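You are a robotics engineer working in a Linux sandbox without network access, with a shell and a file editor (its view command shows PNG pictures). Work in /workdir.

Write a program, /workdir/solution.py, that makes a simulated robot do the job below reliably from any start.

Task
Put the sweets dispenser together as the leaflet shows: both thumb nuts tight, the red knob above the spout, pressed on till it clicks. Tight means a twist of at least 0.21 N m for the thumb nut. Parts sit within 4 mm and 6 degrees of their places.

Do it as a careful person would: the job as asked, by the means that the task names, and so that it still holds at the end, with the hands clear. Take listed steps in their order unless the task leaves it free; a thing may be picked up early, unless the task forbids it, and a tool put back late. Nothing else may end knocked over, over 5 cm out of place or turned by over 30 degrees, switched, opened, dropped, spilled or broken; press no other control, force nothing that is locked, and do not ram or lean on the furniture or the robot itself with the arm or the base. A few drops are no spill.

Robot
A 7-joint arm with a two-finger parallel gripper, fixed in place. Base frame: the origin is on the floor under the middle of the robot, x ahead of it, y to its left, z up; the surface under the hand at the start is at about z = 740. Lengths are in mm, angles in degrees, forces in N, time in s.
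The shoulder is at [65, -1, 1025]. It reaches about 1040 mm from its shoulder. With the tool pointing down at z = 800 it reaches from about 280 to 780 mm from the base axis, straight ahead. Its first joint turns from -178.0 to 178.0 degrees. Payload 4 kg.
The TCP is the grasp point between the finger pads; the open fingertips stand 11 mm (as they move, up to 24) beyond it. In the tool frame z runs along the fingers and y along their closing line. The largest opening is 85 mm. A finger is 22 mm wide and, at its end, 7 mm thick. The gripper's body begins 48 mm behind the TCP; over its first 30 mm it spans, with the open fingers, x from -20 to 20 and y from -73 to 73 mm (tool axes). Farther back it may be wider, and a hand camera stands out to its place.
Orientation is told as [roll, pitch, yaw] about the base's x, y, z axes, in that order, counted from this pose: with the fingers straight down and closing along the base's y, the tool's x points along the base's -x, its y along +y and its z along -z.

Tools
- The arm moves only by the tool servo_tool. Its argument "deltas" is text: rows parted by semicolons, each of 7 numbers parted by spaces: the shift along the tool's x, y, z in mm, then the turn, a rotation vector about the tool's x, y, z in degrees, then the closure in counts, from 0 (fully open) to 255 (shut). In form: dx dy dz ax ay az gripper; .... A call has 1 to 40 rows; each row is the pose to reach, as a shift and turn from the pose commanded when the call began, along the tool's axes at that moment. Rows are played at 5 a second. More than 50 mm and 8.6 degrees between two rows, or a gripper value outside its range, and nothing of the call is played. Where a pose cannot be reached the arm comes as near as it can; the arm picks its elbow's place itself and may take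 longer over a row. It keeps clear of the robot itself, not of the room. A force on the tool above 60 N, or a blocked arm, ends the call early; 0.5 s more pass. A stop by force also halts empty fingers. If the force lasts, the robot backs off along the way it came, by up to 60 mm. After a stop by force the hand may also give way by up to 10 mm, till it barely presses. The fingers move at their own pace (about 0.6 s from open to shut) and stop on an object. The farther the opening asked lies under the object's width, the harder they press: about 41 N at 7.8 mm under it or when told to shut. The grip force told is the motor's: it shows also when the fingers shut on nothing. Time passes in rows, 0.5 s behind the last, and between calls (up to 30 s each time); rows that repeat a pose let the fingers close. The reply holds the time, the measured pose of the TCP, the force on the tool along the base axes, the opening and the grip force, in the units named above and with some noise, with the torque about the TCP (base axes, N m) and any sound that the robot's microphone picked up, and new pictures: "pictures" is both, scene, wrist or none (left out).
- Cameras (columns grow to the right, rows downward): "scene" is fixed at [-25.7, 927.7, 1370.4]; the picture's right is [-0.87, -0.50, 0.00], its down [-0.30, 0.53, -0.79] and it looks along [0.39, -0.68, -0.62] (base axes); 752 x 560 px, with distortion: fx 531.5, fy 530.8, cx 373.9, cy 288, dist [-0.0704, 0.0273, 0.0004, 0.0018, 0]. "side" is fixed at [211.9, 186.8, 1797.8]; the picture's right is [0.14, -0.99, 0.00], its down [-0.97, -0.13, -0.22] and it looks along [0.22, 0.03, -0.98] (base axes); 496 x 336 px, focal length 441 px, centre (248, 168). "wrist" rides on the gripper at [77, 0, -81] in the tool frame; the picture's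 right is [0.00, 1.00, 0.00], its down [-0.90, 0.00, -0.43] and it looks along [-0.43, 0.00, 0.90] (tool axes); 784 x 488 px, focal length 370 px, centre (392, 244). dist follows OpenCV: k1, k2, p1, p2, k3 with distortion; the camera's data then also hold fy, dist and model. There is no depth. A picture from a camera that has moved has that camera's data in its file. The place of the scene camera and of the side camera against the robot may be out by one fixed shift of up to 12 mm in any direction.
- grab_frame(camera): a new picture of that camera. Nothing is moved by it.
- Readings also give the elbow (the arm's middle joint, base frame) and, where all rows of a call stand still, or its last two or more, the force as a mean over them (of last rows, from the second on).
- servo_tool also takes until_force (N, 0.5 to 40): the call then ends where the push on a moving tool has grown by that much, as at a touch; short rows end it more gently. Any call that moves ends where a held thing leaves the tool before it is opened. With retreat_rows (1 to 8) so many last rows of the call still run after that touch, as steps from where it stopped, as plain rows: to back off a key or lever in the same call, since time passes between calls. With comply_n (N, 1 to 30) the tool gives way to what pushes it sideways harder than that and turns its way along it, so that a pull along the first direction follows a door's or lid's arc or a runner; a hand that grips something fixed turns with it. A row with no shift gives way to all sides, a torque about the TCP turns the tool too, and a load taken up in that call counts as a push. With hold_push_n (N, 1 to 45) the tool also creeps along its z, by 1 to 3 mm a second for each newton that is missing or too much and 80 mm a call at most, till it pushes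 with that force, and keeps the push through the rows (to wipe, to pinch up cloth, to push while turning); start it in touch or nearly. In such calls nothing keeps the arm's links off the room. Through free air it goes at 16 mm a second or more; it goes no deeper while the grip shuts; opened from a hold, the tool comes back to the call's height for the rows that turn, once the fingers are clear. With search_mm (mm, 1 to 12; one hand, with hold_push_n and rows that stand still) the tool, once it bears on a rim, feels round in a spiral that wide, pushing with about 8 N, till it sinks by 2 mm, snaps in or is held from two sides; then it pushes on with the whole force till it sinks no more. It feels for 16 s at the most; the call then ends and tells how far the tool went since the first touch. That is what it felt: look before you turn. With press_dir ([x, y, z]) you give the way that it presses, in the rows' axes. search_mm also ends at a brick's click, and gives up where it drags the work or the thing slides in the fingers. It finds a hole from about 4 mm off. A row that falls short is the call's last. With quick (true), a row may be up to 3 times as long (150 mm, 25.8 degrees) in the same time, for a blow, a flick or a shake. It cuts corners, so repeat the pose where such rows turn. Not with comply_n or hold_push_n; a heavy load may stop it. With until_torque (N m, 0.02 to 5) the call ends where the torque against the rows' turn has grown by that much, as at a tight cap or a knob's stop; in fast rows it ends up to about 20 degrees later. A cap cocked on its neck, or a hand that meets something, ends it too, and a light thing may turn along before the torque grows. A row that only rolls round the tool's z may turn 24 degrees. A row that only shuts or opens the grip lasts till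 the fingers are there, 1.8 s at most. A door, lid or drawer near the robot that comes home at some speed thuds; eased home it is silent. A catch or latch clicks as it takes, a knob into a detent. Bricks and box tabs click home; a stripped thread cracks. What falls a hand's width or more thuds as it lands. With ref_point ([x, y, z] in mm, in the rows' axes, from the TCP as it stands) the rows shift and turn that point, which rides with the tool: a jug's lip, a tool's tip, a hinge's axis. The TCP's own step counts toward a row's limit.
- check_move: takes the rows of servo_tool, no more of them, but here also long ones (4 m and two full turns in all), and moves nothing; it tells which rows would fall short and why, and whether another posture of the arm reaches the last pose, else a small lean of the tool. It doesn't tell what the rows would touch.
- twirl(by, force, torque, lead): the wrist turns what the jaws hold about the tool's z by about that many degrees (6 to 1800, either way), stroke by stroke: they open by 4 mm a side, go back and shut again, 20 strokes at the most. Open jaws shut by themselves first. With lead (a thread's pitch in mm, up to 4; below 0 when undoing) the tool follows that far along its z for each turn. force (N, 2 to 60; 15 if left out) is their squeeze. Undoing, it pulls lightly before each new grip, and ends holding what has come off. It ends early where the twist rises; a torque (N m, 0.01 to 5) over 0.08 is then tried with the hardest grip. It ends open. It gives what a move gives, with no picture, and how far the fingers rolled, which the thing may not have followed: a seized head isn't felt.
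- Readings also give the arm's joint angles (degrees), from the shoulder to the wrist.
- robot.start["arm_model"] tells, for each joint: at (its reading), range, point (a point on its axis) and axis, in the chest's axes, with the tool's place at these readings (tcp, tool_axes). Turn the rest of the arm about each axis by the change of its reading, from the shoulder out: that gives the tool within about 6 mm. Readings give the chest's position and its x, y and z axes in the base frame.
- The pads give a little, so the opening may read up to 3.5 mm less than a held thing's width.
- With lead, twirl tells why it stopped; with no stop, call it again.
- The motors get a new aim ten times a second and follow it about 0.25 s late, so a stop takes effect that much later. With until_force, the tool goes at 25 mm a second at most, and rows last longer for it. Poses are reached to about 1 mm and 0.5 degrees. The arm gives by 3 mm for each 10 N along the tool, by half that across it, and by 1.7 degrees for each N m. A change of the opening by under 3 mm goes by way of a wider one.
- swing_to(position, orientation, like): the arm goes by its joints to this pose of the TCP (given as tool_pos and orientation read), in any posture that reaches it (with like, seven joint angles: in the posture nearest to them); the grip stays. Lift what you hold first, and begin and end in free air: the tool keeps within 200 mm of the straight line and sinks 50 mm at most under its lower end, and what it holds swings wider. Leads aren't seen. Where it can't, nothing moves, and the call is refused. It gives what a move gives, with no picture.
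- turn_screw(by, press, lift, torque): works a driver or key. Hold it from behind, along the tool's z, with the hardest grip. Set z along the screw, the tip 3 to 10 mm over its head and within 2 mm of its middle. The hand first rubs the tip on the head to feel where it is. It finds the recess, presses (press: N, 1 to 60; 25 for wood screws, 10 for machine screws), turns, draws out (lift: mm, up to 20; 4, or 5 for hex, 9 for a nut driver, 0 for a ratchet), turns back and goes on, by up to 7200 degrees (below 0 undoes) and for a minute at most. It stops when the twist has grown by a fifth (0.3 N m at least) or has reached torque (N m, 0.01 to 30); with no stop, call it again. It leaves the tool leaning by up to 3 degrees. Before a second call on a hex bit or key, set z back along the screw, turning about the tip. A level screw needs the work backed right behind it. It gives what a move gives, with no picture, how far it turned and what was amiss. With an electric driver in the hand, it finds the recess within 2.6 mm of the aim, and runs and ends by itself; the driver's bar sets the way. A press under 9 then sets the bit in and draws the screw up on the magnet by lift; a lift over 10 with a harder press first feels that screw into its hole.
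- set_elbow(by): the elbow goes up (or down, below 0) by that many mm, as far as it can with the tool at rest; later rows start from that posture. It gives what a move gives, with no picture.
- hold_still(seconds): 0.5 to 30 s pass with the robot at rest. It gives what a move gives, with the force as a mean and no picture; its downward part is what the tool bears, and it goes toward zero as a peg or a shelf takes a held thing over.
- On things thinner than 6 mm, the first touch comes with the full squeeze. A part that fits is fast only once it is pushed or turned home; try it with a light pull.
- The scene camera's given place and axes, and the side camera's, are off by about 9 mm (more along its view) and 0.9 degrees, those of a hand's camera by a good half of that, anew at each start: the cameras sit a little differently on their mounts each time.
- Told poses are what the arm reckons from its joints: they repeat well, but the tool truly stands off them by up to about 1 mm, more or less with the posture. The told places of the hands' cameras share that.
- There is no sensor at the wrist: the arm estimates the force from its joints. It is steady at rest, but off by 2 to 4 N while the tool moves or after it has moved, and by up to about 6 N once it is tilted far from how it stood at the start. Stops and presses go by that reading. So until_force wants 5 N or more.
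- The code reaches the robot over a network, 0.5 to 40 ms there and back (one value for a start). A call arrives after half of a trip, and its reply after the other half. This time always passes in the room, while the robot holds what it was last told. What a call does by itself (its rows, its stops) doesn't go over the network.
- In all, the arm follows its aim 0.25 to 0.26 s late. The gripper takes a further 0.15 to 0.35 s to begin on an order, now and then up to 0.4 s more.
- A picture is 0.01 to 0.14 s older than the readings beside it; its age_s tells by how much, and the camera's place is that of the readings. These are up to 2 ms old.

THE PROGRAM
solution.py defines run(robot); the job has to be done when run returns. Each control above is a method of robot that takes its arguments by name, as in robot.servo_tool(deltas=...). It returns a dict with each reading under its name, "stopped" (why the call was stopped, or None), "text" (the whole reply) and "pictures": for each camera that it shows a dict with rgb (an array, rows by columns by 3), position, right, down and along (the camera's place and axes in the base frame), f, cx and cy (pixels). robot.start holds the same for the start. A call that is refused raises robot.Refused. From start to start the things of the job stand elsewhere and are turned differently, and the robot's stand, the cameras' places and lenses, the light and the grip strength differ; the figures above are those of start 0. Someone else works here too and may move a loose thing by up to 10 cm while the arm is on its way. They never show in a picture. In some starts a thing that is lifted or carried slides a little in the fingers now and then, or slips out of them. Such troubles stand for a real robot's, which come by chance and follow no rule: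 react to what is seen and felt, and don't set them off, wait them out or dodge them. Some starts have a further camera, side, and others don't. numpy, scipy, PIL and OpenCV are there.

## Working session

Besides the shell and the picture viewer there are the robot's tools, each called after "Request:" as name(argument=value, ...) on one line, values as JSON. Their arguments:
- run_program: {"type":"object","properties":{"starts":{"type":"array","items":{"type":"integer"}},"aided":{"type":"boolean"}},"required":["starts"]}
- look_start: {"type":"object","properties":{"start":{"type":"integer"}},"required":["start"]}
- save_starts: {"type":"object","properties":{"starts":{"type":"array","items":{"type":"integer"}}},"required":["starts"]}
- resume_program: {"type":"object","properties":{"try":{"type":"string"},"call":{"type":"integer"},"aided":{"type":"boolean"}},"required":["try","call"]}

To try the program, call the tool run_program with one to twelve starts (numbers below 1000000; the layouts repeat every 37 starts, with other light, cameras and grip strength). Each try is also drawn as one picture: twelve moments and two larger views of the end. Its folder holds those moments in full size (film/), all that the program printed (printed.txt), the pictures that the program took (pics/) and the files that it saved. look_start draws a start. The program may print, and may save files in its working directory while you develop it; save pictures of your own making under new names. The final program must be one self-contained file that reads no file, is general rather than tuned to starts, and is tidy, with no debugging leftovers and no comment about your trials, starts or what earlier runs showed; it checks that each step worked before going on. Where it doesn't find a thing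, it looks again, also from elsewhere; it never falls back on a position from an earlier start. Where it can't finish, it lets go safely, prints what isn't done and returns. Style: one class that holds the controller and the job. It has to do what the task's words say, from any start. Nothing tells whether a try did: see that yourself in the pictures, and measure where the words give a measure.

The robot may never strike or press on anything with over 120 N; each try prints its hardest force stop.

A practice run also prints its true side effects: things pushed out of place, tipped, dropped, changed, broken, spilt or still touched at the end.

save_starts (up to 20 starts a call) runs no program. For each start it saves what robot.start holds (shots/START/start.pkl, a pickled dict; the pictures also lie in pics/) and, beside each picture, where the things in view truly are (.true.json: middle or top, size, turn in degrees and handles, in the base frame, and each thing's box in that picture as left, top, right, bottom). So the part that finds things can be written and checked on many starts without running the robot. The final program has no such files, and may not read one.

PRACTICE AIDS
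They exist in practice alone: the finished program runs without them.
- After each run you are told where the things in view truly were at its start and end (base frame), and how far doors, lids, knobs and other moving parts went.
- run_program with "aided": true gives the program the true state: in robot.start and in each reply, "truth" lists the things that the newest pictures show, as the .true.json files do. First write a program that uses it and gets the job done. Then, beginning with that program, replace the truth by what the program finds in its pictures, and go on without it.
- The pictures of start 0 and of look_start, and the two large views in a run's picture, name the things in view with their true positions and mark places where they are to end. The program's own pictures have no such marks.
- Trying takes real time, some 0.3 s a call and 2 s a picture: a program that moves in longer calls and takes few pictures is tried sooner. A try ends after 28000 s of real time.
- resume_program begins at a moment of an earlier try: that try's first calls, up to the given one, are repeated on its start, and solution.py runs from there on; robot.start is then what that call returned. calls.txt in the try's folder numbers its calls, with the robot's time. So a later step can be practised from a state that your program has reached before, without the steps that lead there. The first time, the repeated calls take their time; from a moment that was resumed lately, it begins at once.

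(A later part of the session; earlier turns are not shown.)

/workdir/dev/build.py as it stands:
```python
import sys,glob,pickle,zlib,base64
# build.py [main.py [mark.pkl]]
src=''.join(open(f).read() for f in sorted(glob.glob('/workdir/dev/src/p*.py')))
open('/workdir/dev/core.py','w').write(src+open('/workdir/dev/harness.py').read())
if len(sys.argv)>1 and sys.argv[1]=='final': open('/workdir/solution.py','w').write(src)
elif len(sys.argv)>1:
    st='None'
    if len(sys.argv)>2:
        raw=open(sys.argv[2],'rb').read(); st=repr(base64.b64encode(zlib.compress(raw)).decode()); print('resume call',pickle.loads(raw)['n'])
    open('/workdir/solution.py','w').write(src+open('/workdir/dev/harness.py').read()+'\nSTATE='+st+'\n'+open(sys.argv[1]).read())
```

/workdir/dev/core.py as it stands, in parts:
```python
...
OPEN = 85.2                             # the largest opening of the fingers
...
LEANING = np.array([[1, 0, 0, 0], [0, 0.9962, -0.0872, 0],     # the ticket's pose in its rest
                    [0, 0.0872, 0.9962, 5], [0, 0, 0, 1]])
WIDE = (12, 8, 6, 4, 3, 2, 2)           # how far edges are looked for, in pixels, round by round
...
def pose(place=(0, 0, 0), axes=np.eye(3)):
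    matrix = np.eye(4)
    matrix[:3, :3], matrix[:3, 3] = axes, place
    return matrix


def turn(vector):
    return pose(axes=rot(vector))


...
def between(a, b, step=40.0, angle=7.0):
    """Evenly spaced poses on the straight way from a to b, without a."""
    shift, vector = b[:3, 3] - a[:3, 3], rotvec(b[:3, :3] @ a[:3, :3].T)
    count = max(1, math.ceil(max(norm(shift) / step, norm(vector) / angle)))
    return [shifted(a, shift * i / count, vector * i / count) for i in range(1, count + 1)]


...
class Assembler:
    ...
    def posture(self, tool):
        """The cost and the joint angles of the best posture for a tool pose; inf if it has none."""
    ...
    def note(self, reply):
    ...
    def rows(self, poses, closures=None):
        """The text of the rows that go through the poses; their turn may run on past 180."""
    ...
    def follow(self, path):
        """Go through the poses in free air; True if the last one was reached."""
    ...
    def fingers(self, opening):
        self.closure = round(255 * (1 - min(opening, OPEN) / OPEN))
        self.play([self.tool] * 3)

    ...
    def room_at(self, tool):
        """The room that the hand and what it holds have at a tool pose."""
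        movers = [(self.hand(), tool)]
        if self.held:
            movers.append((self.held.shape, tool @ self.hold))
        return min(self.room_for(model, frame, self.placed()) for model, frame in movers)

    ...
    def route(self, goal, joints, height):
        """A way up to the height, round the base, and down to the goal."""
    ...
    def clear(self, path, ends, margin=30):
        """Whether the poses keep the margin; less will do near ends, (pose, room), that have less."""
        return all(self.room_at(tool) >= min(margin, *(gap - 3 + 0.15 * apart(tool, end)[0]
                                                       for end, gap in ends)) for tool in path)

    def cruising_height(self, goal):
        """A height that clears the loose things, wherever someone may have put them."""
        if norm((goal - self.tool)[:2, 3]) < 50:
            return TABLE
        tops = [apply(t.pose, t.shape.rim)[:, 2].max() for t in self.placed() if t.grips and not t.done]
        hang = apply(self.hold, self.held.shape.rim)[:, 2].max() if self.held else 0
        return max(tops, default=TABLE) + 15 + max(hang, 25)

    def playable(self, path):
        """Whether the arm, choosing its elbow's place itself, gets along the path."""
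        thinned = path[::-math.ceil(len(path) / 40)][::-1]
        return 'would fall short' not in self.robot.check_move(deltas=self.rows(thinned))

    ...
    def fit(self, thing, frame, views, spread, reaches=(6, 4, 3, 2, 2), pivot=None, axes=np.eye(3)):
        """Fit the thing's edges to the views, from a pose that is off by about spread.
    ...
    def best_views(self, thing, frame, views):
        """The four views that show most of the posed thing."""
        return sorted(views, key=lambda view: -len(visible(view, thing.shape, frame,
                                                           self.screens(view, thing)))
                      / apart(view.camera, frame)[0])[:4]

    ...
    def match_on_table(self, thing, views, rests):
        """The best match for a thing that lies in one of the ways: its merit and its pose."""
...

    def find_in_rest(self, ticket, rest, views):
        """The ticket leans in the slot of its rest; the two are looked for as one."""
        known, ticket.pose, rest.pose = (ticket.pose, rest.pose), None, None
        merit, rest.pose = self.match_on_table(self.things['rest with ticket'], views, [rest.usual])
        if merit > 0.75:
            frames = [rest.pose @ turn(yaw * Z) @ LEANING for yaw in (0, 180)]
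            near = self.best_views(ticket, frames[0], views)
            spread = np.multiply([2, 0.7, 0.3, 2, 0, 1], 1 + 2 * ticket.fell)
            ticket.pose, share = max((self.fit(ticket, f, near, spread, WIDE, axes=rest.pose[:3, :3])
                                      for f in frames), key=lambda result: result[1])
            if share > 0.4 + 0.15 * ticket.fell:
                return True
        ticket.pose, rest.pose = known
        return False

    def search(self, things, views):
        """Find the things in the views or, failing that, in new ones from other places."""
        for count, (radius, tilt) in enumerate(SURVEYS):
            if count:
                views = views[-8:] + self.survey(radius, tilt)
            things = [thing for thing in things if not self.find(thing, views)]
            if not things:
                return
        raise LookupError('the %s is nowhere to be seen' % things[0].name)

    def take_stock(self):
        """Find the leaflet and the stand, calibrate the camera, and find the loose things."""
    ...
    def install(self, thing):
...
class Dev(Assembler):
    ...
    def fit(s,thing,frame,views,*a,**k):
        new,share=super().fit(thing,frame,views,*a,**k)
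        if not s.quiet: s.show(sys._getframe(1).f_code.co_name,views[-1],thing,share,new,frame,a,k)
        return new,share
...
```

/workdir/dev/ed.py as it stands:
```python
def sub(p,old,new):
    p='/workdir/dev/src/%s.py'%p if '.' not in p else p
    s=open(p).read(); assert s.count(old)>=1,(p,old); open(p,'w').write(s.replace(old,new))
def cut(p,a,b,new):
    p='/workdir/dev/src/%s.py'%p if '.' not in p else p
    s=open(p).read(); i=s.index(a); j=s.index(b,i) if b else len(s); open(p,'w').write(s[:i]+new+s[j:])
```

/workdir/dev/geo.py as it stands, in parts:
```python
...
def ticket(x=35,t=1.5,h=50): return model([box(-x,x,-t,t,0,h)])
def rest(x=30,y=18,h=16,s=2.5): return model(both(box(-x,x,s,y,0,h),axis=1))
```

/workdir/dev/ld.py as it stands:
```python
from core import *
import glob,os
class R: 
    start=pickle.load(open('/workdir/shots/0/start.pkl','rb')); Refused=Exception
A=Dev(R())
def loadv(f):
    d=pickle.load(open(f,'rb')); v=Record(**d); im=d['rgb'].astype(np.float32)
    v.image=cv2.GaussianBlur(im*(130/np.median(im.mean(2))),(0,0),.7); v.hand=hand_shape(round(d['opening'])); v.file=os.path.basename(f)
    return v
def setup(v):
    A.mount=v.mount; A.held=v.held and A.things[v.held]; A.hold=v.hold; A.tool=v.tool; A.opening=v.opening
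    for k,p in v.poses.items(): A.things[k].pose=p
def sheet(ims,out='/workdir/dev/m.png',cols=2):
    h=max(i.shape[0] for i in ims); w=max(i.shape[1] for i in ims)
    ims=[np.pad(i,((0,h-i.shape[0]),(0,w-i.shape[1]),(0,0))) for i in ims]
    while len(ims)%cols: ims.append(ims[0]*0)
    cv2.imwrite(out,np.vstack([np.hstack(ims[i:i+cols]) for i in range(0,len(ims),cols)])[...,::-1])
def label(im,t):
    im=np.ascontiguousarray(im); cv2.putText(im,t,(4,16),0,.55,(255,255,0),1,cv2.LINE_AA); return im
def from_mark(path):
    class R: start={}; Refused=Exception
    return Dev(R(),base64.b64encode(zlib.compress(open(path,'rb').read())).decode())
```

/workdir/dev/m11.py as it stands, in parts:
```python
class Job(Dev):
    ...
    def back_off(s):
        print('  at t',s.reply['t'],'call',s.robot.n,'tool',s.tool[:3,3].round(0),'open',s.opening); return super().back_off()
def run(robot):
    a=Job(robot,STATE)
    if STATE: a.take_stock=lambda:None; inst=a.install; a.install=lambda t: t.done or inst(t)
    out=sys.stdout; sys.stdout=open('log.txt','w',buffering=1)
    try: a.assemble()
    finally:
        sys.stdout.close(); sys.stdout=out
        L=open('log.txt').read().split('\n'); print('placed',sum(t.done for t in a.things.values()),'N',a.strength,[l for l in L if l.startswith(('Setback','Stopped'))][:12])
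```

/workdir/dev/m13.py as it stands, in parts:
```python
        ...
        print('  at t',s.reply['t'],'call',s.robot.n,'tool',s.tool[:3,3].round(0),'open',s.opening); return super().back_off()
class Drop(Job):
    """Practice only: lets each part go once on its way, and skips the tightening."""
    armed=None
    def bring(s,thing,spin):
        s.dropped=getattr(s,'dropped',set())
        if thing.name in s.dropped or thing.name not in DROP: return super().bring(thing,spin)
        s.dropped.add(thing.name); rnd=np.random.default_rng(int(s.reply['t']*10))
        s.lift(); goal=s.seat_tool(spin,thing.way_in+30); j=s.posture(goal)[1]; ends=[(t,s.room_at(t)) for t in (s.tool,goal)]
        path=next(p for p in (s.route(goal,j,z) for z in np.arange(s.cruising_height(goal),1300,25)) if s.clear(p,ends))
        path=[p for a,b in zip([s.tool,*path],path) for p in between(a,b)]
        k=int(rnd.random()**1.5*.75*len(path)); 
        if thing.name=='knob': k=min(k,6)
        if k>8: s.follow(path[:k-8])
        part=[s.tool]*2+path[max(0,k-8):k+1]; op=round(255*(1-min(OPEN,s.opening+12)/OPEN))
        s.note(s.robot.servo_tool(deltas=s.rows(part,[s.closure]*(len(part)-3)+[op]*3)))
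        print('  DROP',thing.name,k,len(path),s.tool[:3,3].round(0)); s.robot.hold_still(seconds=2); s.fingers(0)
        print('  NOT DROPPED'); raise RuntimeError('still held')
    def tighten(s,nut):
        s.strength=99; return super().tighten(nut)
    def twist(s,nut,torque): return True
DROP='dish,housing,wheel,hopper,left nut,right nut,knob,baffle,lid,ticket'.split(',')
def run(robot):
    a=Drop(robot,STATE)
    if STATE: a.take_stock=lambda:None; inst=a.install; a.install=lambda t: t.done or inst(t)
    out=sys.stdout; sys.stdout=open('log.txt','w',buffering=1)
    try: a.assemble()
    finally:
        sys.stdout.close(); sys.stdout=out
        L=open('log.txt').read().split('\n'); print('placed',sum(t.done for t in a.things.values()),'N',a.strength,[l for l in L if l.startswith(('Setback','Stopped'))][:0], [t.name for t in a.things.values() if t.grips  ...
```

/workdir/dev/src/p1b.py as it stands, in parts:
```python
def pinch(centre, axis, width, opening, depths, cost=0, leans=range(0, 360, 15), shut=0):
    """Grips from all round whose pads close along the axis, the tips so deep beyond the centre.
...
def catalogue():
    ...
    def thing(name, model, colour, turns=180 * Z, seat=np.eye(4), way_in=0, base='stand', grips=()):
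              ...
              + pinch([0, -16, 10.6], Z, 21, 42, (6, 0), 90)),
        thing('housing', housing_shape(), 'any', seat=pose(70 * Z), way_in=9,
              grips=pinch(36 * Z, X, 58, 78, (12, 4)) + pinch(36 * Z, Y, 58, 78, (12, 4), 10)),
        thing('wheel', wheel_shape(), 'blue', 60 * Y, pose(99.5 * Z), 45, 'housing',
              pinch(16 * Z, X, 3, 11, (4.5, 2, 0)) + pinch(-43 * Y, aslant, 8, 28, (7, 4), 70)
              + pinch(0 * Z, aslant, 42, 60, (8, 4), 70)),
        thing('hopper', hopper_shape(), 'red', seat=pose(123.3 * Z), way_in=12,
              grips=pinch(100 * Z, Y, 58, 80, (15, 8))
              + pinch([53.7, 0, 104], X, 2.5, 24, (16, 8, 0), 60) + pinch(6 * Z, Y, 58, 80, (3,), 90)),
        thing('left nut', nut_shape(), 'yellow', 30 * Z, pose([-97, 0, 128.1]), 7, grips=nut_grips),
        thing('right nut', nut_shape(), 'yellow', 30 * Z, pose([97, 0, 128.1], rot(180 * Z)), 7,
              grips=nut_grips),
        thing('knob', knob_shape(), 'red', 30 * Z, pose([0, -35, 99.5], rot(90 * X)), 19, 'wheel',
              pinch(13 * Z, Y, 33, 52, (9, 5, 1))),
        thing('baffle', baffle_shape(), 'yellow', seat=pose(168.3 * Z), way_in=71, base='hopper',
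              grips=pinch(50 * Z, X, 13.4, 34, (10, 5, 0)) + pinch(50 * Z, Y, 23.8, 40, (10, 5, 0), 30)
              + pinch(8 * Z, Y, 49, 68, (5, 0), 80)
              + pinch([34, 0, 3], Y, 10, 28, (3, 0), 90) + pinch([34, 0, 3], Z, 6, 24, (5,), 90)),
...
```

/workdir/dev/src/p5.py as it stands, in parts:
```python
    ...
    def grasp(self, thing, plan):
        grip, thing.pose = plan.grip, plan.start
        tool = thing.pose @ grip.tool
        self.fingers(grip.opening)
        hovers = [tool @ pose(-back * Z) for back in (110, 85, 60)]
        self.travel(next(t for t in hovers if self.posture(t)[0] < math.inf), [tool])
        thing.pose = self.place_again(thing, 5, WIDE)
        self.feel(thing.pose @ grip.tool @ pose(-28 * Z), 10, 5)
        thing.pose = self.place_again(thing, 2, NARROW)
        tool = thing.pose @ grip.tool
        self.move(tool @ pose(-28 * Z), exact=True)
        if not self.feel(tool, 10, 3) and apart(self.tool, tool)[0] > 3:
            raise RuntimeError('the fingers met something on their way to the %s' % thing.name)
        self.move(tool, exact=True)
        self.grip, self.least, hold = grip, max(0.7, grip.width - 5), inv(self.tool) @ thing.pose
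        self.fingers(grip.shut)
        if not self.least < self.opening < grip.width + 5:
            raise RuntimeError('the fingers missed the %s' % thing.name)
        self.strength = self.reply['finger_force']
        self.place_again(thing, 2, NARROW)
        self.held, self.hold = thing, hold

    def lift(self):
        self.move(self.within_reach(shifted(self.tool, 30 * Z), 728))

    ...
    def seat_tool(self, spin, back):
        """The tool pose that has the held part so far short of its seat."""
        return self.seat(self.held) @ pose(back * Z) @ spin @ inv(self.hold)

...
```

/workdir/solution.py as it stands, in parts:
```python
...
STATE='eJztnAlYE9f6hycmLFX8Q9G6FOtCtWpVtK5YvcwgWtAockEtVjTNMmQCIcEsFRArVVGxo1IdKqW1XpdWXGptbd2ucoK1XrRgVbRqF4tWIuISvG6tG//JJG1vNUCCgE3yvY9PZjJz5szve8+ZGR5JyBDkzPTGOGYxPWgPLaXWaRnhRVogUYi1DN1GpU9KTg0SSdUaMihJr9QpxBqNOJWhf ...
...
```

```bash
cd /workdir/dev; python3 - <<'E'
from ed import *
sub('p1b',"""              + pinch([53.7, 0, 104], X, 2.5, 24, (16, 8, 0), 60) + pinch(6 * Z, Y, 58, 80, (3,), 90)),""",
"""              + pinch([53.7, 0, 104], X, 2.5, 24, (16, 8, 0), 60)
              + pinch(6 * Z, Y, 58, 80, (3,), 90) + pinch([75, 0, 2.4], Z, 4.8, 24, (0, -5), 90)),""")
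E
python3 build.py; V=1 OMP_NUM_THREADS=1 python3 t20.py hopper;  OMP_NUM_THREADS=1 python3 t20.py hopper
python3 - <<'E'
s=open('/workdir/dev/m11.py').read(); job=s[:s.index('def run(robot)')]
open('/workdir/dev/m14.py','w').write(job+'''class Drop(Job):
    """Practice only: lets chosen parts go on their way, several times, and skips the other parts."""
    def bring(s,thing,spin):
        if not s.left: return super().bring(thing,spin)
        rnd=np.random.default_rng(int(s.reply['t']*10))
        s.lift(); goal=s.seat_tool(spin,thing.way_in+30); j=s.posture(goal)[1]; ends=[(t,s.room_at(t)) for t in (s.tool,goal)]
        path=next((p for p in (s.route(goal,j,z) for z in np.arange(s.cruising_height(goal),1300,25)) if s.clear(p,ends)),None)
        path=[p for a,b in zip([s.tool,*path],path) for p in between(a,b)] if path and s.playable(path) else [s.tool]
        k=int(rnd.random()**1.5*.6*len(path)); s.left-=1; s.n_att=0
        if k>8: s.follow(path[:k-8])
        part=[s.tool]*2+path[max(0,k-8):k+1]; op=round(255*(1-min(OPEN,s.opening+12)/OPEN))
        s.note(s.robot.servo_tool(deltas=s.rows(part,[s.closure]*(len(part)-3)+[op]*3)))
        print('  DROP',thing.name,k,len(path),s.tool[:3,3].round(0)); s.robot.hold_still(seconds=2); s.score.append([thing.name,0]); s.fingers(0)
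        print('  NOT DROPPED'); raise RuntimeError('still held')
    def attempt(s,thing):
        if s.score and s.score[-1][0]==thing.name:
            s.score[-1][1]+=1
            if s.score[-1][1]>9: raise LookupError('gave up')
        return super().attempt(thing)
    def tighten(s,nut):
        s.strength=99; return super().tighten(nut)
    def twist(s,nut,torque): return True
    def assemble(s):
        s.score=[]; s.take_stock()
        for name,n in PLAN:
            s.left=n; th=s.things[name]
            for k in range(3):
                try: s.install(th); break
                except RuntimeError as e: print('Setback: again',e); s.back_off()
                except LookupError as e:
                    print('Stopped',e); s.score.append(['FAIL',name]); s.back_off()
                    if name in('housing','hopper','lid','wheel'): return
                    break
PLAN=[('hopper',0),('lid',0),('ticket',4)]
def run(robot):
    a=Drop(robot,STATE)
    out=sys.stdout; sys.stdout=open('log.txt','w',buffering=1)
    try: a.assemble()
    finally:
        sys.stdout.close(); sys.stdout=out; print('N',a.strength,' '.join('%s:%s'%tuple(x) for x in a.score))
''')
E
python3 build.py m14.py
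```

```text
hopper [0. 0. 1.] 0
     w5 c436 slants 15 60 up [0.13 0.48 0.87] -> [0. 0. 1.]
hopper [ 0.  1. -0.] 1
     w5 c470 slants 30 60 up [ 0.48 -0.13  0.87] -> [ 0. -0.  1.]
hopper [ 0.89 -0.   -0.45] 1
hopper [ 0. -0. -1.] X0
hopper [0. 0. 1.] 0 0 0 0
hopper [ 0.  1. -0.] 1 0 1 1
hopper [ 0.89 -0.   -0.45] 1 1 1 1
hopper [ 0. -0. -1.] 1 1 1 1
```

Request:
run_program(starts=[5,6,12,20], aided=true)

```text
start 5: the program ran to its end; ended at 672 s after 435 calls; force stops 0; side effects: none; picture: runs/051_start5/film.png
truly, at the start (base frame, mm): catch dish middle [225.0, 350.0, 751.0], turned 129.0 degrees; wheel housing middle [370.0, 211.0, 766.0], turned -173.0 degrees; paddle wheel middle [234.0, 540.0, 759.0], turned -24.0 degrees; sweets hopper middle [337.0, 745.0, 797.0], turned -6.0 degrees; hopper baffle middle [669.0, 334.0, 770.0], turned 58.0 degrees; hopper lid middle [571.0, 183.0, 754.0], turned -12.0 degrees; sweets ticket middle [701.0, 53.0, 770.0], turned -48.0 degrees; thumb nut middle [184.0, 450.0, 747.0], turned -6.0 degrees; thumb nut middle [714.0, 269.0, 747.0], turned 32.0 degrees; dispenser knob middle [587.0, 15.0, 752.0], turned -47.0 degrees; dispenser stand middle [429.0, 386.0, 808.0], turned -45.0 degrees
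truly, at the end (base frame, mm): catch dish middle [225.0, 350.0, 751.0], turned 129.0 degrees; wheel housing middle [370.0, 211.0, 766.0], turned -173.0 degrees; paddle wheel middle [234.0, 540.0, 759.0], turned -24.0 degrees; sweets hopper middle [459.0, 417.0, 921.0], turned -45.0 degrees; hopper baffle middle [669.0, 334.0, 770.0], turned 58.0 degrees; hopper lid middle [459.0, 417.0, 984.0], turned 135.0 degrees; sweets ticket middle [458.0, 417.0, 1007.0], turned 135.0 degrees; thumb nut middle [184.0, 450.0, 747.0], turned -6.0 degrees; thumb nut middle [698.0, 273.0, 747.0], turned 28.0 degrees; dispenser knob middle [587.0, 15.0, 752.0], turned -47.0 degrees; dispenser stand middle [429.0, 386.0, 808.0], turned -45.0 degrees; leaflet middle [684.0, 578.0, 873.0], turned -43.0 degrees
N 9.0 ticket:1 ticket:1 ticket:1 ticket:3

start 6: the program ran to its end; ended at 1269 s after 842 calls; force stops 0; side effects: none; picture: runs/051_start6/film.png
truly, at the start (base frame, mm): catch dish middle [626.0, 54.0, 751.0], turned -14.0 degrees; wheel housing middle [473.0, 558.0, 766.0], turned -134.0 degrees; paddle wheel middle [182.0, 502.0, 759.0], turned -4.0 degrees; sweets hopper middle [266.0, 753.0, 797.0], turned -135.0 degrees; hopper baffle middle [813.0, 281.0, 770.0], turned -60.0 degrees; hopper lid middle [670.0, 354.0, 754.0], turned 130.0 degrees; sweets ticket middle [651.0, 173.0, 770.0], turned -14.0 degrees; thumb nut middle [316.0, 546.0, 747.0], turned 68.0 degrees; thumb nut middle [544.0, 134.0, 747.0], turned 153.0 degrees; dispenser knob middle [770.0, 139.0, 752.0], turned -9.0 degrees; dispenser stand middle [429.0, 387.0, 808.0], turned -45.0 degrees
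truly, at the end (base frame, mm): catch dish middle [626.0, 54.0, 751.0], turned -14.0 degrees; wheel housing middle [473.0, 558.0, 766.0], turned -134.0 degrees; paddle wheel middle [183.0, 500.0, 759.0], turned -9.0 degrees; sweets hopper middle [459.0, 418.0, 921.0], turned -45.0 degrees; hopper baffle middle [813.0, 281.0, 770.0], turned -60.0 degrees; hopper lid middle [459.0, 418.0, 984.0], turned -44.0 degrees; sweets ticket middle [460.0, 418.0, 1007.0], turned -44.0 degrees; thumb nut middle [317.0, 546.0, 747.0], turned 67.0 degrees; thumb nut middle [544.0, 134.0, 747.0], turned 153.0 degrees; dispenser knob middle [770.0, 139.0, 752.0], turned -9.0 degrees; dispenser stand middle [429.0, 387.0, 808.0], turned -45.0 degrees; leaflet middle [616.0, 677.0, 873.0], turned -44.0 degrees; ticket rest middle [652.0, 175.0, 748.0], turned -14.0 degrees
N 10.5 ticket:4 ticket:4 ticket:1 ticket:5

start 12: the program ran to its end; ended at 1370 s after 827 calls; force stops 0; side effects: none; picture: runs/051_start12/film.png
truly, at the start (base frame, mm): catch dish middle [379.0, 166.0, 751.0], turned -46.0 degrees; wheel housing middle [492.0, 467.0, 766.0], turned -82.0 degrees; paddle wheel middle [232.0, 379.0, 759.0], turned -29.0 degrees; sweets hopper middle [336.0, 617.0, 797.0], turned 74.0 degrees; hopper baffle middle [771.0, 166.0, 770.0], turned 81.0 degrees; hopper lid middle [618.0, 144.0, 754.0], turned 120.0 degrees; sweets ticket middle [747.0, 8.0, 770.0], turned -76.0 degrees; thumb nut middle [254.0, 249.0, 747.0], turned -169.0 degrees; thumb nut middle [554.0, 51.0, 747.0], turned 128.0 degrees; dispenser knob middle [630.0, 289.0, 752.0], turned 7.0 degrees; ticket rest middle [749.0, 8.0, 748.0], turned -76.0 degrees; dispenser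 stand middle [429.0, 316.0, 808.0], turned -45.0 degrees
truly, at the end (base frame, mm): catch dish middle [379.0, 166.0, 751.0], turned -46.0 degrees; wheel housing middle [491.0, 467.0, 766.0], turned -83.0 degrees; paddle wheel middle [232.0, 379.0, 759.0], turned -29.0 degrees; sweets hopper middle [461.0, 347.0, 921.0], turned -45.0 degrees; hopper baffle middle [771.0, 166.0, 770.0], turned 81.0 degrees; hopper lid middle [461.0, 347.0, 984.0], turned 135.0 degrees; sweets ticket middle [461.0, 346.0, 1007.0], turned -45.0 degrees; thumb nut middle [254.0, 249.0, 747.0], turned -169.0 degrees; thumb nut middle [554.0, 51.0, 747.0], turned 128.0 degrees; dispenser knob middle [670.0, 252.0, 752.0], turned -85.0 degrees; dispenser stand middle [429.0, 316.0, 808.0], turned -45.0 degrees; leaflet middle [703.0, 488.0, 873.0], turned -44.0 degrees
N 8.9 ticket:1 ticket:7 ticket:3

start 20: the program ran to its end; ended at 825 s after 527 calls; force stops 0; side effects: none; picture: runs/051_start20/film.png
truly, at the start (base frame, mm): catch dish middle [743.0, 266.0, 751.0], turned -102.0 degrees; wheel housing middle [226.0, 295.0, 766.0], turned 27.0 degrees; paddle wheel middle [36.0, 538.0, 759.0], turned -32.0 degrees; sweets hopper middle [235.0, 658.0, 797.0], turned -123.0 degrees; hopper baffle middle [632.0, -29.0, 770.0], turned 29.0 degrees; hopper lid middle [546.0, 246.0, 754.0], turned -76.0 degrees; sweets ticket middle [542.0, 69.0, 770.0], turned -28.0 degrees; thumb nut middle [179.0, 481.0, 747.0], turned 5.0 degrees; thumb nut middle [526.0, 446.0, 747.0], turned -157.0 degrees; dispenser knob middle [649.0, 305.0, 752.0], turned 24.0 degrees; dispenser stand middle [358.0, 386.0, 808.0], turned -45.0 degrees
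truly, at the end (base frame, mm): catch dish middle [743.0, 266.0, 751.0], turned -102.0 degrees; wheel housing middle [226.0, 295.0, 766.0], turned 27.0 degrees; paddle wheel middle [36.0, 538.0, 759.0], turned -32.0 degrees; sweets hopper middle [389.0, 417.0, 921.0], turned -45.0 degrees; hopper baffle middle [632.0, -29.0, 770.0], turned 29.0 degrees; hopper lid middle [389.0, 417.0, 984.0], turned -44.0 degrees; sweets ticket middle [388.0, 417.0, 1007.0], turned 136.0 degrees; thumb nut middle [179.0, 481.0, 747.0], turned 5.0 degrees; thumb nut middle [526.0, 446.0, 747.0], turned -157.0 degrees; dispenser knob middle [649.0, 305.0, 752.0], turned 24.0 degrees; dispenser stand middle [358.0, 386.0, 808.0], turned -45.0 degrees; leaflet middle [608.0, 584.0, 873.0], turned -38.0 degrees
N 6.6 ticket:1 ticket:1 ticket:3 ticket:1
```

```bash
cd /workdir; for s in 5 6 12 20; do echo "--- $s"; awk '/DROP/{f=1} f' runs/051_start$s/log.txt | grep "DROP\|Setback\|plan \|find ticket\|TRUTH\|confirm\|stopped" | awk '/find ticket/{last=$0; next} {if(last!=""){print last; last=""} print}' | sed 's/ cpu.*//; s/stopped in row//; s/; the commanded pose.*//; s/v\[[0-9, ]*\]//' | cut -c1-150; done | head -170
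```

```text
--- 5
  DROP ticket 28 59 [ 628.  233. 1091.]
Setback: the ticket slipped out of the fingers.
  TRUTH moved ticket [709.0, 203.0, 741.0] -126.0 90 86
  find ticket  1.31 at [708. 204. 741.] up [0.   1.   0.01] yaw -121 err [-1.  1. -0.] tyaw -126.0 tilt 90
  plan ticket 207 (grip 90 w70, 29, 59)
  DROP ticket 0 33 [700. 210. 822.]
Setback: the ticket slipped out of the fingers.
  find ticket  1.28 at [718. 197. 741.] up [0.01 1.   0.01] yaw -100 err [-1.  1. -0.] tyaw -126.0 tilt 90
  plan ticket 205 (grip 90 w70, 29, 59)
  DROP ticket 0 34 [710. 202. 822.]
Setback: the ticket slipped out of the fingers.
  find ticket  1.26 at [724. 192. 741.] up [ 0.    1.   -0.01] yaw -130 err [-1.  2. -0.] tyaw -126.0 tilt 90
  plan ticket 203 (grip 90 w70, 29, 59)
  DROP ticket 9 34 [ 707.  211. 1098.]
Setback: the ticket slipped out of the fingers.
  TRUTH moved ticket [722.0, 231.0, 751.0] -60.0 90 26
  find ticket  1.24 at [721. 232. 750.] up [-0.26  0.97  0.01] yaw -149 err [-1.  1. -1.] tyaw -60.0 tilt 90
  plan ticket None
  plan ticket None
  TRUTH moved ticket [702.0, 231.0, 750.0] -58.0 91 33
  find ticket  1.18 at [701. 232. 749.] up [-0.23  0.97 -0.  ] yaw -149 err [-1.  1. -1.] tyaw -58.0 tilt 91
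  plan ticket None
  plan ticket 124 (grip 90 w50, 13, 0)
  find ticket  1.25 at [529. 153. 741.] up [0. 1. 0.] yaw -252 err [-0.  1. -0.] tyaw 90.0 tilt 90
  plan ticket 184 (grip 90 w70, 29, 59)
  v099 confirm ticket 0.62 d [-1.3 -1.2  2. ] [-0.   0.6  0.2] err [-1.   1.   2.3] yaw -0.3 tilt 4
--- 6
  DROP ticket 4 49 [651. 172. 992.]
Setback: the ticket slipped out of the fingers.
  TRUTH moved ticket [691.0, 212.0, 741.0] -14.0 90 55
  find ticket  1.30 at [692. 211. 741.] up [-0.    1.   -0.01] yaw -193 err [ 1. -1.  0.] tyaw -14.0 tilt 90
  plan ticket None
  plan ticket 119 (grip 90 w70, 0, 0)
  find ticket  1.28 at [ 69. 647. 742.] up [0.   1.   0.02] yaw -174 err [ 1. -1.  1.] tyaw 0.0 tilt 90
  plan ticket None
  plan ticket 135 (grip 90 w70, 0, 0)
  find ticket  1.36 at [ 68. 646. 741.] up [-0.    1.    0.01] yaw -143 err [ 1. -1.  0.] tyaw 45.0 tilt 90
  plan ticket None
  plan ticket 138 (grip 90 w70, 0, 0)
  find ticket  1.36 at [ 69. 647. 741.] up [-0.    1.    0.01] yaw -61 err [ 1. -1.  0.] tyaw 135.0 tilt 90
  plan ticket 237 (grip 90 w70, 29, 59)
  DROP ticket 18 58 [ 156.  618. 1074.]
Setback: the ticket slipped out of the fingers.
  TRUTH moved ticket [180.0, 658.0, 741.0] 107.0 90 36
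  find ticket  1.40 at [180. 658. 741.] up [0.   1.   0.01] yaw -245 err [ 0. -0.  0.] tyaw 107.0 tilt 90
  plan ticket None
  plan ticket 116 (grip 90 w70, 0, 0)
  find ticket  1.37 at [ 68. 647. 742.] up [-0.    1.   -0.01] yaw -224 err [ 0. -0.  1.] tyaw 135.0 tilt 90
  plan ticket None
  plan ticket 137 (grip 90 w70, 0, 0)
  find ticket  1.35 at [ 69. 646. 741.] up [ 0.01  1.   -0.01] yaw -114 err [ 1. -1.  0.] tyaw -90.0 tilt 90
  plan ticket None
  plan ticket 136 (grip 90 w70, 0, 0)
  find ticket  1.29 at [ 68. 646. 742.] up [-0.    1.   -0.01] yaw -238 err [ 1. -1.  1.] tyaw 90.0 tilt 90
  plan ticket 186 (grip 90 w70, 29, 59)
  DROP ticket 8 33 [  68.  610. 1099.]
Setback: the ticket slipped out of the fingers.
  TRUTH moved ticket [39.0, 593.0, 741.0] 102.0 90 26
  find ticket  1.34 at [ 40. 592. 741.] up [ 0.    1.   -0.02] yaw -260 err [ 1. -1.  0.] tyaw 102.0 tilt 90
  plan ticket 185 (grip 90 w70, 29, 59)
  DROP ticket 15 31 [ 199.  566. 1097.]
Setback: the ticket slipped out of the fingers.
  TRUTH moved ticket [258.0, 558.0, 741.0] 44.0 90 65
Setback: there is no free way for the arm.
Setback: there is no free way for the arm.
  find ticket  1.30 at [258. 558. 741.] up [-0.    1.   -0.01] yaw -135 err [ 0. -0.  0.] tyaw 44.0 tilt 90
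  plan ticket None
  plan ticket 119 (grip 90 w70, 0, 0)
  find ticket  1.26 at [ 67. 646. 741.] up [-0.    1.   -0.01] yaw -170 err [ 0. -1.  0.] tyaw -1.0 tilt 90
  plan ticket None
  plan ticket 132 (grip 90 w70, 0, 0)
  find ticket  1.37 at [ 67. 646. 741.] up [-0.    1.   -0.01] yaw -268 err [0. 0. 0.] tyaw -90.0 tilt 90
  plan ticket 185 (grip 90 w70, 29, 59)
  v165 confirm ticket 0.80 d [ 1.1  0.2 -1.4] [-0.4 -0.2 -0.3] err [-0.  -0.6 -0.1] yaw -1.1 tilt 4
--- 12
  DROP ticket 8 24 [ 690.   38. 1090.]
Setback: the ticket slipped out of the fingers.
  TRUTH moved ticket [702.0, 7.0, 741.0] -76.0 90 33
  find ticket  1.31 at [702.   7. 741.] up [0.   1.   0.01] yaw -63 err [-0.  0.  0.] tyaw -76.0 tilt 90
  plan ticket 224 (grip 90 w70, 29, 59)
  DROP ticket 21 59 [ 656.   99. 1074.]
Setback: the ticket slipped out of the fingers.
  TRUTH moved ticket [678.0, 193.0, 741.0] 28.0 90 91
  find ticket  1.40 at [678. 194. 741.] up [ 0.    1.   -0.01] yaw 7 err [0. 1. 0.] tyaw 28.0 tilt 90
  plan ticket None
  plan ticket 108 (grip 90 w70, 0, 0)
   [249 servo_tool stopped:  14: the held thing left the tool
Setback: the ticket slipped out of the fingers.
  TRUTH moved ticket [552.0, 444.0, 741.0] 99.0 90 150
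  TRUTH moved knob [670.0, 252.0, 752.0] -85.0 0 55
  find ticket  1.04 at [756.   6. 742.] up [-0.01  1.   -0.02] yaw -225 err [ 204. -438.    1.] tyaw 99.0 tilt 90
  plan ticket 224 (grip 90 w70, 31, 59)
Setback: the ticket is not where it was.
  TRUTH moved rest [748.0, 8.0, 748.0] -76.0 0 475
  find ticket  0.69 at [754.   5. 744.] up [0.   1.   0.09] yaw -75 err [ 202. -439.    3.] tyaw 99.0 tilt 90
  plan ticket None
  plan ticket 117 (grip 90 w70, 2, 0)
  find ticket  0.76 at [756.   7. 741.] up [0.09 0.99 0.05] yaw -197 err [ 204. -437.    0.] tyaw 99.0 tilt 90
  TRUTH moved rest [749.0, 8.0, 748.0] -76.0 0 475
  find ticket  0.69 at [754.   5. 744.] up [0.01 1.   0.09] yaw -72 err [ 202. -439.    3.] tyaw 99.0 tilt 90
  plan ticket None
  plan ticket 109 (grip 90 w70, 1, 0)
  find ticket  0.71 at [754.   5. 744.] up [0.01 1.   0.09] yaw -73 err [ 202. -439.    3.] tyaw 99.0 tilt 90
  plan ticket None
  plan ticket 116 (grip 90 w70, 0, 0)
  find ticket  1.13 at [551. 445. 741.] up [0.   1.   0.01] yaw -50 err [-1.  1. -0.] tyaw 99.0 tilt 90
  plan ticket None
  plan ticket 129 (grip 90 w70, 0, 0)
  find ticket  1.34 at [ 95. 541. 741.] up [-0.    1.    0.01] yaw -4 err [-1.  0.  0.] tyaw 180.0 tilt 90
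  plan ticket 244 (grip 90 w70, 29, 59)
  DROP ticket 23 68 [ 202.  509. 1073.]
Setback: the ticket slipped out of the fingers.
  find ticket  1.42 at [217. 532. 741.] up [0.   1.   0.01] yaw -52 err [-0.  1.  0.] tyaw 121.0 tilt 90
  plan ticket 239 (grip 90 w70, 29, 59)
   [709 servo_tool stopped:  1: the held thing left the tool
Setback: the ticket slipped out of the fingers.
  find ticket  1.43 at [216. 532. 741.] up [0.   1.   0.01] yaw -56 err [ 0.  1. -0.] tyaw 121.0 tilt 90
  plan ticket 240 (grip 90 w70, 29, 59)
   [755 servo_tool stopped:  11: the held thing left the tool
Setback: the ticket slipped out of the fingers.
  find ticket  1.41 at [332. 482. 741.] up [-0.    1.   -0.01] yaw -108 err [-1.  1.  0.] tyaw 60.0 tilt 90
  plan ticket 211 (grip 90 w70, 29, 59)
  v185 confirm ticket 0.94 d [-0.7 -0.9 -0.2] [ 0.3  0.  -0.1] err [0.2 1.2 0.2] yaw 0.1 tilt 0
--- 20
  DROP ticket 16 51 [ 534.  146. 1091.]
Setback: the ticket slipped out of the fingers.
  find ticket  1.33 at [535. 166. 741.] up [-0.    1.    0.01] yaw -187 err [ 1. -1.  0.] tyaw 8.0 tilt 90
  plan ticket 227 (grip 90 w70, 29, 59)
  DROP ticket 0 28 [534. 176. 823.]
Setback: the ticket slipped out of the fingers.
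  find ticket  1.25 at [539. 152. 741.] up [-0.    1.    0.01] yaw -173 err [ 1. -1.  0.] tyaw 8.0 tilt 90
  plan ticket 220 (grip 90 w70, 29, 59)
  DROP ticket 11 28 [ 522.  206. 1098.]
Setback: the ticket slipped out of the fingers.
  TRUTH moved ticket [457.0, 279.0, 747.0] 100.0 94 105
  find ticket  1.02 at [461. 278. 752.] up [0.09 1.   0.03] yaw -189 err [ 4. -1.  5.] tyaw 100.0 tilt 94
  plan ticket None
  plan ticket 192 (grip 90 w70, 28, 29)
  find ticket  1.42 at [525. 233. 741.] up [0.   1.   0.01] yaw -155 err [ 1. -2.  0.] tyaw 180.0 tilt 90
  plan ticket None
  plan ticket 105 (grip 90 w70, 0, 0)
  find ticket  1.44 at [526. 234. 741.] up [ 0.    1.   -0.01] yaw 83 err [ 1. -1. -0.] tyaw 91.0 tilt 90
  plan ticket 216 (grip 90 w70, 29, 59)
  DROP ticket 0 1 [535. 234. 788.]
Setback: the ticket slipped out of the fingers.
  find ticket  1.38 at [520. 234. 741.] up [ 0.    1.   -0.01] yaw 72 err [ 1. -1. -0.] tyaw 91.0 tilt 90
  plan ticket 211 (grip 90 w70, 29, 59)
  v104 confirm ticket 0.94 d [-0.8 -0.1  0.4] [ 0.  -0.3  0.2] err [ 1.6 -0.4  0.6] yaw -0.4 tilt 0
```

```bash
cd /workdir; awk '/\[249 servo/{f=1} f' runs/051_start12/log.txt | grep -v "swing\]" | sed 's/ cpu.*//; s/stopped in row//; s/; the commanded pose.*//' | cut -c1-150 | head -75; grep -B8 -A3 "no free way" runs/051_start6/log.txt | cut -c1-150
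```

```text
   [249 servo_tool stopped:  14: the held thing left the tool
   [249 heard: thud, thud]
Setback: the ticket slipped out of the fingers.
  at t 384.4 call 249 tool [ 606.  305. 1065.] open 66.7
== mark ticket251 call 251 t 386.7
  TRUTH moved ticket [552.0, 444.0, 741.0] 99.0 90 150
  TRUTH moved knob [670.0, 252.0, 752.0] -85.0 0 55
  find rest with ticket v[60, 61] 0.90 at [554. 441. 748.] up [0. 0. 1.] yaw -82 err [ 2. -3.  7.] tyaw 99.0 tilt 90
  find rest with ticket v[61, 62, 63] 0.88 at [748.   9. 748.] up [ 0. -0.  1.] yaw -76 err [ 0.  1. -0.] tyaw -76.0 tilt 0
  find ticket v[61, 62, 63] 1.04 at [756.   6. 742.] up [-0.01  1.   -0.02] yaw -225 err [ 204. -438.    1.] tyaw 99.0 tilt 90
  plan ticket 224 (grip 90 w70, 31, 59)
  v064 place_again ticket 0.57 d [0.6 3.7 0. ] [ 0.  -0.  -1.4]
  v065 place_again ticket 0.32 d [-0.3 -0.1 -0. ] [-0.   0.   0.8]
Setback: the ticket is not where it was.
  at t 438.4 call 278 tool [733.   4. 783.] open 84.7
== mark ticket280 call 280 t 440.8
  TRUTH moved rest [748.0, 8.0, 748.0] -76.0 0 475
  find rest with ticket v[66, 67, 68] 0.95 at [749.   9. 748.] up [-0.  0.  1.] yaw -256 err [ 1.  1. -0.] tyaw -76.0 tilt 0
  find ticket v[66, 67, 68] 0.87 at [743.   2. 743.] up [ 0.03  1.   -0.03] yaw -121 err [ 191. -442.    2.] tyaw 99.0 tilt 90
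  find rest with ticket v[70, 71, 72] 0.78 at [749.   9. 748.] up [-0.  0.  1.] yaw -256 err [ 1.  1. -0.] tyaw -76.0 tilt 0
  find ticket v[70, 71, 72] 0.70 at [754.   5. 744.] up [0.01 1.   0.09] yaw -71 err [ 202. -439.    3.] tyaw 99.0 tilt 90
  find baffle v[73, 74, 75] 1.39 at [770. 167. 770.] up [-0. -0.  1.] yaw 81 err [-1.  1. -0.] tyaw 81.0 tilt 0
  find wheel v[73, 74, 75] 1.22 at [233. 381. 759.] up [1. 0. 0.] yaw -29 err [ 1.  2. -0.] tyaw -29.0 tilt 90
  find knob v[73, 74, 75] 1.37 at [670. 253. 752.] up [ 0. -0.  1.] yaw 1 err [-0.  1. -0.] tyaw -85.0 tilt 0
  find left nut v[73, 74, 75] 1.38 at [254. 249. 747.] up [-0.  0.  1.] yaw -1 err [-0.  0.  0.] tyaw -169.0 tilt 0
  find right nut v[73, 74, 75] 1.37 at [554.  52. 747.] up [-0. -0.  1.] yaw -1 err [0. 1. 0.] tyaw 128.0 tilt 0
  find dish v[73, 74, 75] 1.29 at [379. 167. 751.] up [-0. -0.  1.] yaw -227 err [-0.  1. -0.] tyaw -46.0 tilt 0
  find rest with ticket v[73, 74, 75] 0.99 at [748.   9. 748.] up [-0.  0.  1.] yaw -75 err [ 196. -435.    7.] tyaw 99.0 tilt 90
  find ticket v[73, 74, 75] 1.09 at [757.   6. 740.] up [0.03 1.   0.03] yaw -213 err [ 205. -438.   -1.] tyaw 99.0 tilt 90
  find housing v[73, 74, 75] 1.15 at [491. 468. 766.] up [-0.  0.  1.] yaw -263 err [0. 1. 0.] tyaw -83.0 tilt 0
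  find rest with ticket v[76, 77, 78] 0.95 at [749.   9. 748.] up [0. 0. 1.] yaw -256 err [ 1.  1. -0.] tyaw -76.0 tilt 0
  find ticket v[76, 77, 78] 0.84 at [743.   2. 743.] up [-0.    1.    0.02] yaw -78 err [ 191. -442.    2.] tyaw 99.0 tilt 90
  find rest with ticket v[80, 81, 82] 0.78 at [749.   9. 748.] up [-0. -0.  1.] yaw -75 err [ 1.  1. -0.] tyaw -76.0 tilt 0
  find ticket v[80, 81, 82] 0.69 at [754.   5. 744.] up [0.   1.   0.09] yaw -75 err [ 202. -439.    3.] tyaw 99.0 tilt 90
  plan ticket None
  plan ticket 117 (grip 90 w70, 2, 0)
  v083 place_again ticket 0.48 d [-0.6  2.3 -0. ] [-0.   0.  -0.2]
  v084 place_again ticket 0.42 d [-0.3  1.2  0. ] [-0.  -0.  -0.3]
  v085 place_again ticket 0.46 d [-0.2  0.6  0. ] [-0.  -0.  -0.6]
  at t 584.8 call 360 tool [ 95. 541. 813.] open 77.7
== mark ticket362 call 362 t 587.5
  find rest with ticket v[86, 87, 88] 0.32 at [232. 401. 748.] up [0. 0. 1.] yaw -29 err [-320.  -43.    7.] tyaw 99.0 tilt 90
  find ticket v[86, 87, 88] 0.47 at [244. 379. 745.] up [0.09 1.   0.01] yaw 56 err [-308.  -65.    4.] tyaw 99.0 tilt 90
  find baffle v[90, 91, 92] 1.38 at [771. 167. 770.] up [-0. -0.  1.] yaw 81 err [-0.  1. -0.] tyaw 81.0 tilt 0
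  find wheel v[90, 91, 92] 1.26 at [233. 381. 759.] up [ 1.  0. -0.] yaw -30 err [ 1.  2. -0.] tyaw -29.0 tilt 90
  find knob v[90, 91, 92] 1.36 at [670. 253. 752.] up [-0. -0.  1.] yaw 1 err [-0.  1. -0.] tyaw -85.0 tilt 0
  find left nut v[90, 91, 92] 1.39 at [254. 249. 747.] up [-0. -0.  1.] yaw 0 err [-0.  0.  0.] tyaw -169.0 tilt 0
  find right nut v[90, 91, 92] 1.37 at [554.  51. 747.] up [ 0. -0.  1.] yaw 1 err [0. 0. 0.] tyaw 128.0 tilt 0
  find dish v[90, 91, 92] 1.30 at [380. 166. 751.] up [0. 0. 1.] yaw -226 err [ 1.  0. -0.] tyaw -46.0 tilt 0
  find rest with ticket v[90, 91, 92] 1.04 at [749.   8. 748.] up [0. 0. 1.] yaw -75 err [ 197. -436.    7.] tyaw 99.0 tilt 90
  find ticket v[90, 91, 92] 0.76 at [756.   7. 741.] up [0.09 0.99 0.05] yaw -197 err [ 204. -437.    0.] tyaw 99.0 tilt 90
  find housing v[90, 91, 92] 1.13 at [492. 468. 766.] up [-0. -0.  1.] yaw -262 err [1. 1. 0.] tyaw -83.0 tilt 0
  TRUTH moved rest [749.0, 8.0, 748.0] -76.0 0 475
  find rest with ticket v[93, 94, 95] 0.97 at [749.   9. 748.] up [-0.  0.  1.] yaw -256 err [-0.  1. -0.] tyaw -76.0 tilt 0
  find ticket v[93, 94, 95] 0.85 at [743.   2. 742.] up [-0.    1.   -0.02] yaw -70 err [ 191. -442.    1.] tyaw 99.0 tilt 90
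  find rest with ticket v[97, 98, 99] 0.80 at [749.   9. 748.] up [-0.  0.  1.] yaw -256 err [-0.  1. -0.] tyaw -76.0 tilt 0
  find ticket v[97, 98, 99] 0.69 at [754.   5. 744.] up [0.01 1.   0.09] yaw -72 err [ 202. -439.    3.] tyaw 99.0 tilt 90
  plan ticket None
  plan ticket 109 (grip 90 w70, 1, 0)
  v100 place_again ticket 0.54 d [-0.6  1.5  0. ] [-0.   0.   0.3]
  v101 place_again ticket 0.51 d [-0.5  1.7  0. ] [-0.  -0.  -0.2]
  v102 place_again ticket 0.52 d [-0.1 -0.1  0. ] [ 0.  -0.  -0.1]
  at t 712.9 call 431 tool [ 95. 541. 812.] open 78.3
== mark ticket433 call 433 t 715.5
  find rest with ticket v[103, 104, 105] 0.28 at [222. 406. 748.] up [-0.  0.  1.] yaw 59 err [-330.  -38.    7.] tyaw 99.0 tilt 90
  find ticket v[103, 104, 105] 0.51 at [235. 389. 753.] up [0.05 1.   0.05] yaw -183 err [-317.  -55.   12.] tyaw 99.0 tilt 90
  find baffle v[107, 108, 109] 1.39 at [771. 167. 770.] up [-0. -0.  1.] yaw 81 err [-0.  1. -0.] tyaw 81.0 tilt 0
  find wheel v[107, 108, 109] 1.25 at [233. 381. 759.] up [ 1.  0. -0.] yaw -30 err [ 1.  2. -0.] tyaw -29.0 tilt 90
  find knob v[107, 108, 109] 1.35 at [670. 253. 752.] up [-0. -0.  1.] yaw 20 err [-0.  1. -0.] tyaw -85.0 tilt 0
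  find left nut v[107, 108, 109] 1.39 at [254. 249. 747.] up [-0. -0.  1.] yaw 0 err [0. 0. 0.] tyaw -169.0 tilt 0
  find right nut v[107, 108, 109] 1.36 at [554.  51. 747.] up [-0. -0.  1.] yaw 1 err [0. 0. 0.] tyaw 128.0 tilt 0
  find dish v[107, 108, 109] 1.27 at [380. 167. 751.] up [0. 0. 1.] yaw -226 err [ 1.  1. -0.] tyaw -46.0 tilt 0
  find rest with ticket v[107, 108, 109] 1.04 at [748.   8. 748.] up [0. 0. 1.] yaw -75 err [ 196. -436.    7.] tyaw 99.0 tilt 90
  find ticket v[107, 108, 109] 0.90 at [756.   7. 742.] up [0.05 1.   0.05] yaw -211 err [ 204. -437.    1.] tyaw 99.0 tilt 90
  find housing v[107, 108, 109] 1.14 at [492. 467. 766.] up [-0. -0.  1.] yaw -262 err [1. 0. 0.] tyaw -83.0 tilt 0
   [647 swing]
   [648 swing]
   [649 swing]
   [650 swing]
   [651 swing] [ 88.  13.   3. 100.  17.  47.  -6.] [-4.  0. -5. -0.  2.  0. -2.]
   [652 swing_to REFUSED it found no way there; nothing moved]
   [653 swing]
   [654 swing_to REFUSED it found no way there; nothing moved]
Setback: there is no free way for the arm.
  at t 1006.9 call 654 tool [ 167.  475. 1048.] open 77.6
== mark ticket656 call 656 t 1009.6 cpu 163
   [660 swing]
   [661 swing]
   [662 swing_to REFUSED it found no way there; nothing moved]
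   [663 swing] [ 85.   7.   4. 110.  10.  32. -17.] [ 4. -0.  4.  0. -1. -0.  1.]
   [664 swing] [ 86.   4.   0.  97.   7.  38. -19.] [ 4. -0.  4. -0. -1.  0.  1.]
   [665 swing_to REFUSED it found no way there; nothing moved]
Setback: there is no free way for the arm.
  at t 1018.2 call 665 tool [ 123.  537. 1148.] open 85.1
== mark ticket665 call 665 t 1018.2 cpu 166
   [666 swing]
```

```bash
cd /workdir/dev; python3 - <<'E'
from ed import *
cut('p4b',"    def find_in_rest","    def search",'''    def find_in_rest(self, ticket, rest, views):
        """The ticket leans in the slot of its rest; till it has been out, they are looked for as one."""
        known, merit = (ticket.pose, rest.pose), 1
        if not ticket.fell:
            ticket.pose = rest.pose = None
            merit, rest.pose = self.match_on_table(self.things['rest with ticket'], views, [rest.usual])
        if merit > 0.75:
            frames = [rest.pose @ turn(yaw * Z) @ LEANING for yaw in (0, 180)]
            near = self.best_views(ticket, frames[0], views)
            spread = np.multiply([2, 0.7, 0.3, 2, 0, 1], 1 + 2 * ticket.fell)
            ticket.pose, share = max((self.fit(ticket, f, near, spread, WIDE, axes=rest.pose[:3, :3])
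                                      for f in frames), key=itemgetter(1))
            if share > 0.4 + 0.2 * ticket.fell:
                return True
        ticket.pose, rest.pose = known
        return False

''')
sub('p4b',"key=lambda result: result[1])","key=itemgetter(1))")
sub('p5',"""        if not self.least < self.opening < grip.width + 5:
            raise RuntimeError('the fingers missed the %s' % thing.name)
        self.strength = self.reply['finger_force']
""","""        self.strength = self.reply['finger_force']
        if not self.least < self.opening < grip.width + 5 or self.strength < 2:
            raise RuntimeError('the fingers missed the %s' % thing.name)
""")
sub('m14.py',"PLAN=[('hopper',0),('lid',0),('ticket',4)]","PLAN=[('dish',3),('housing',3),('wheel',2),('hopper',3)]")
E
python3 build.py m14.py
```

```text
(no output)
```

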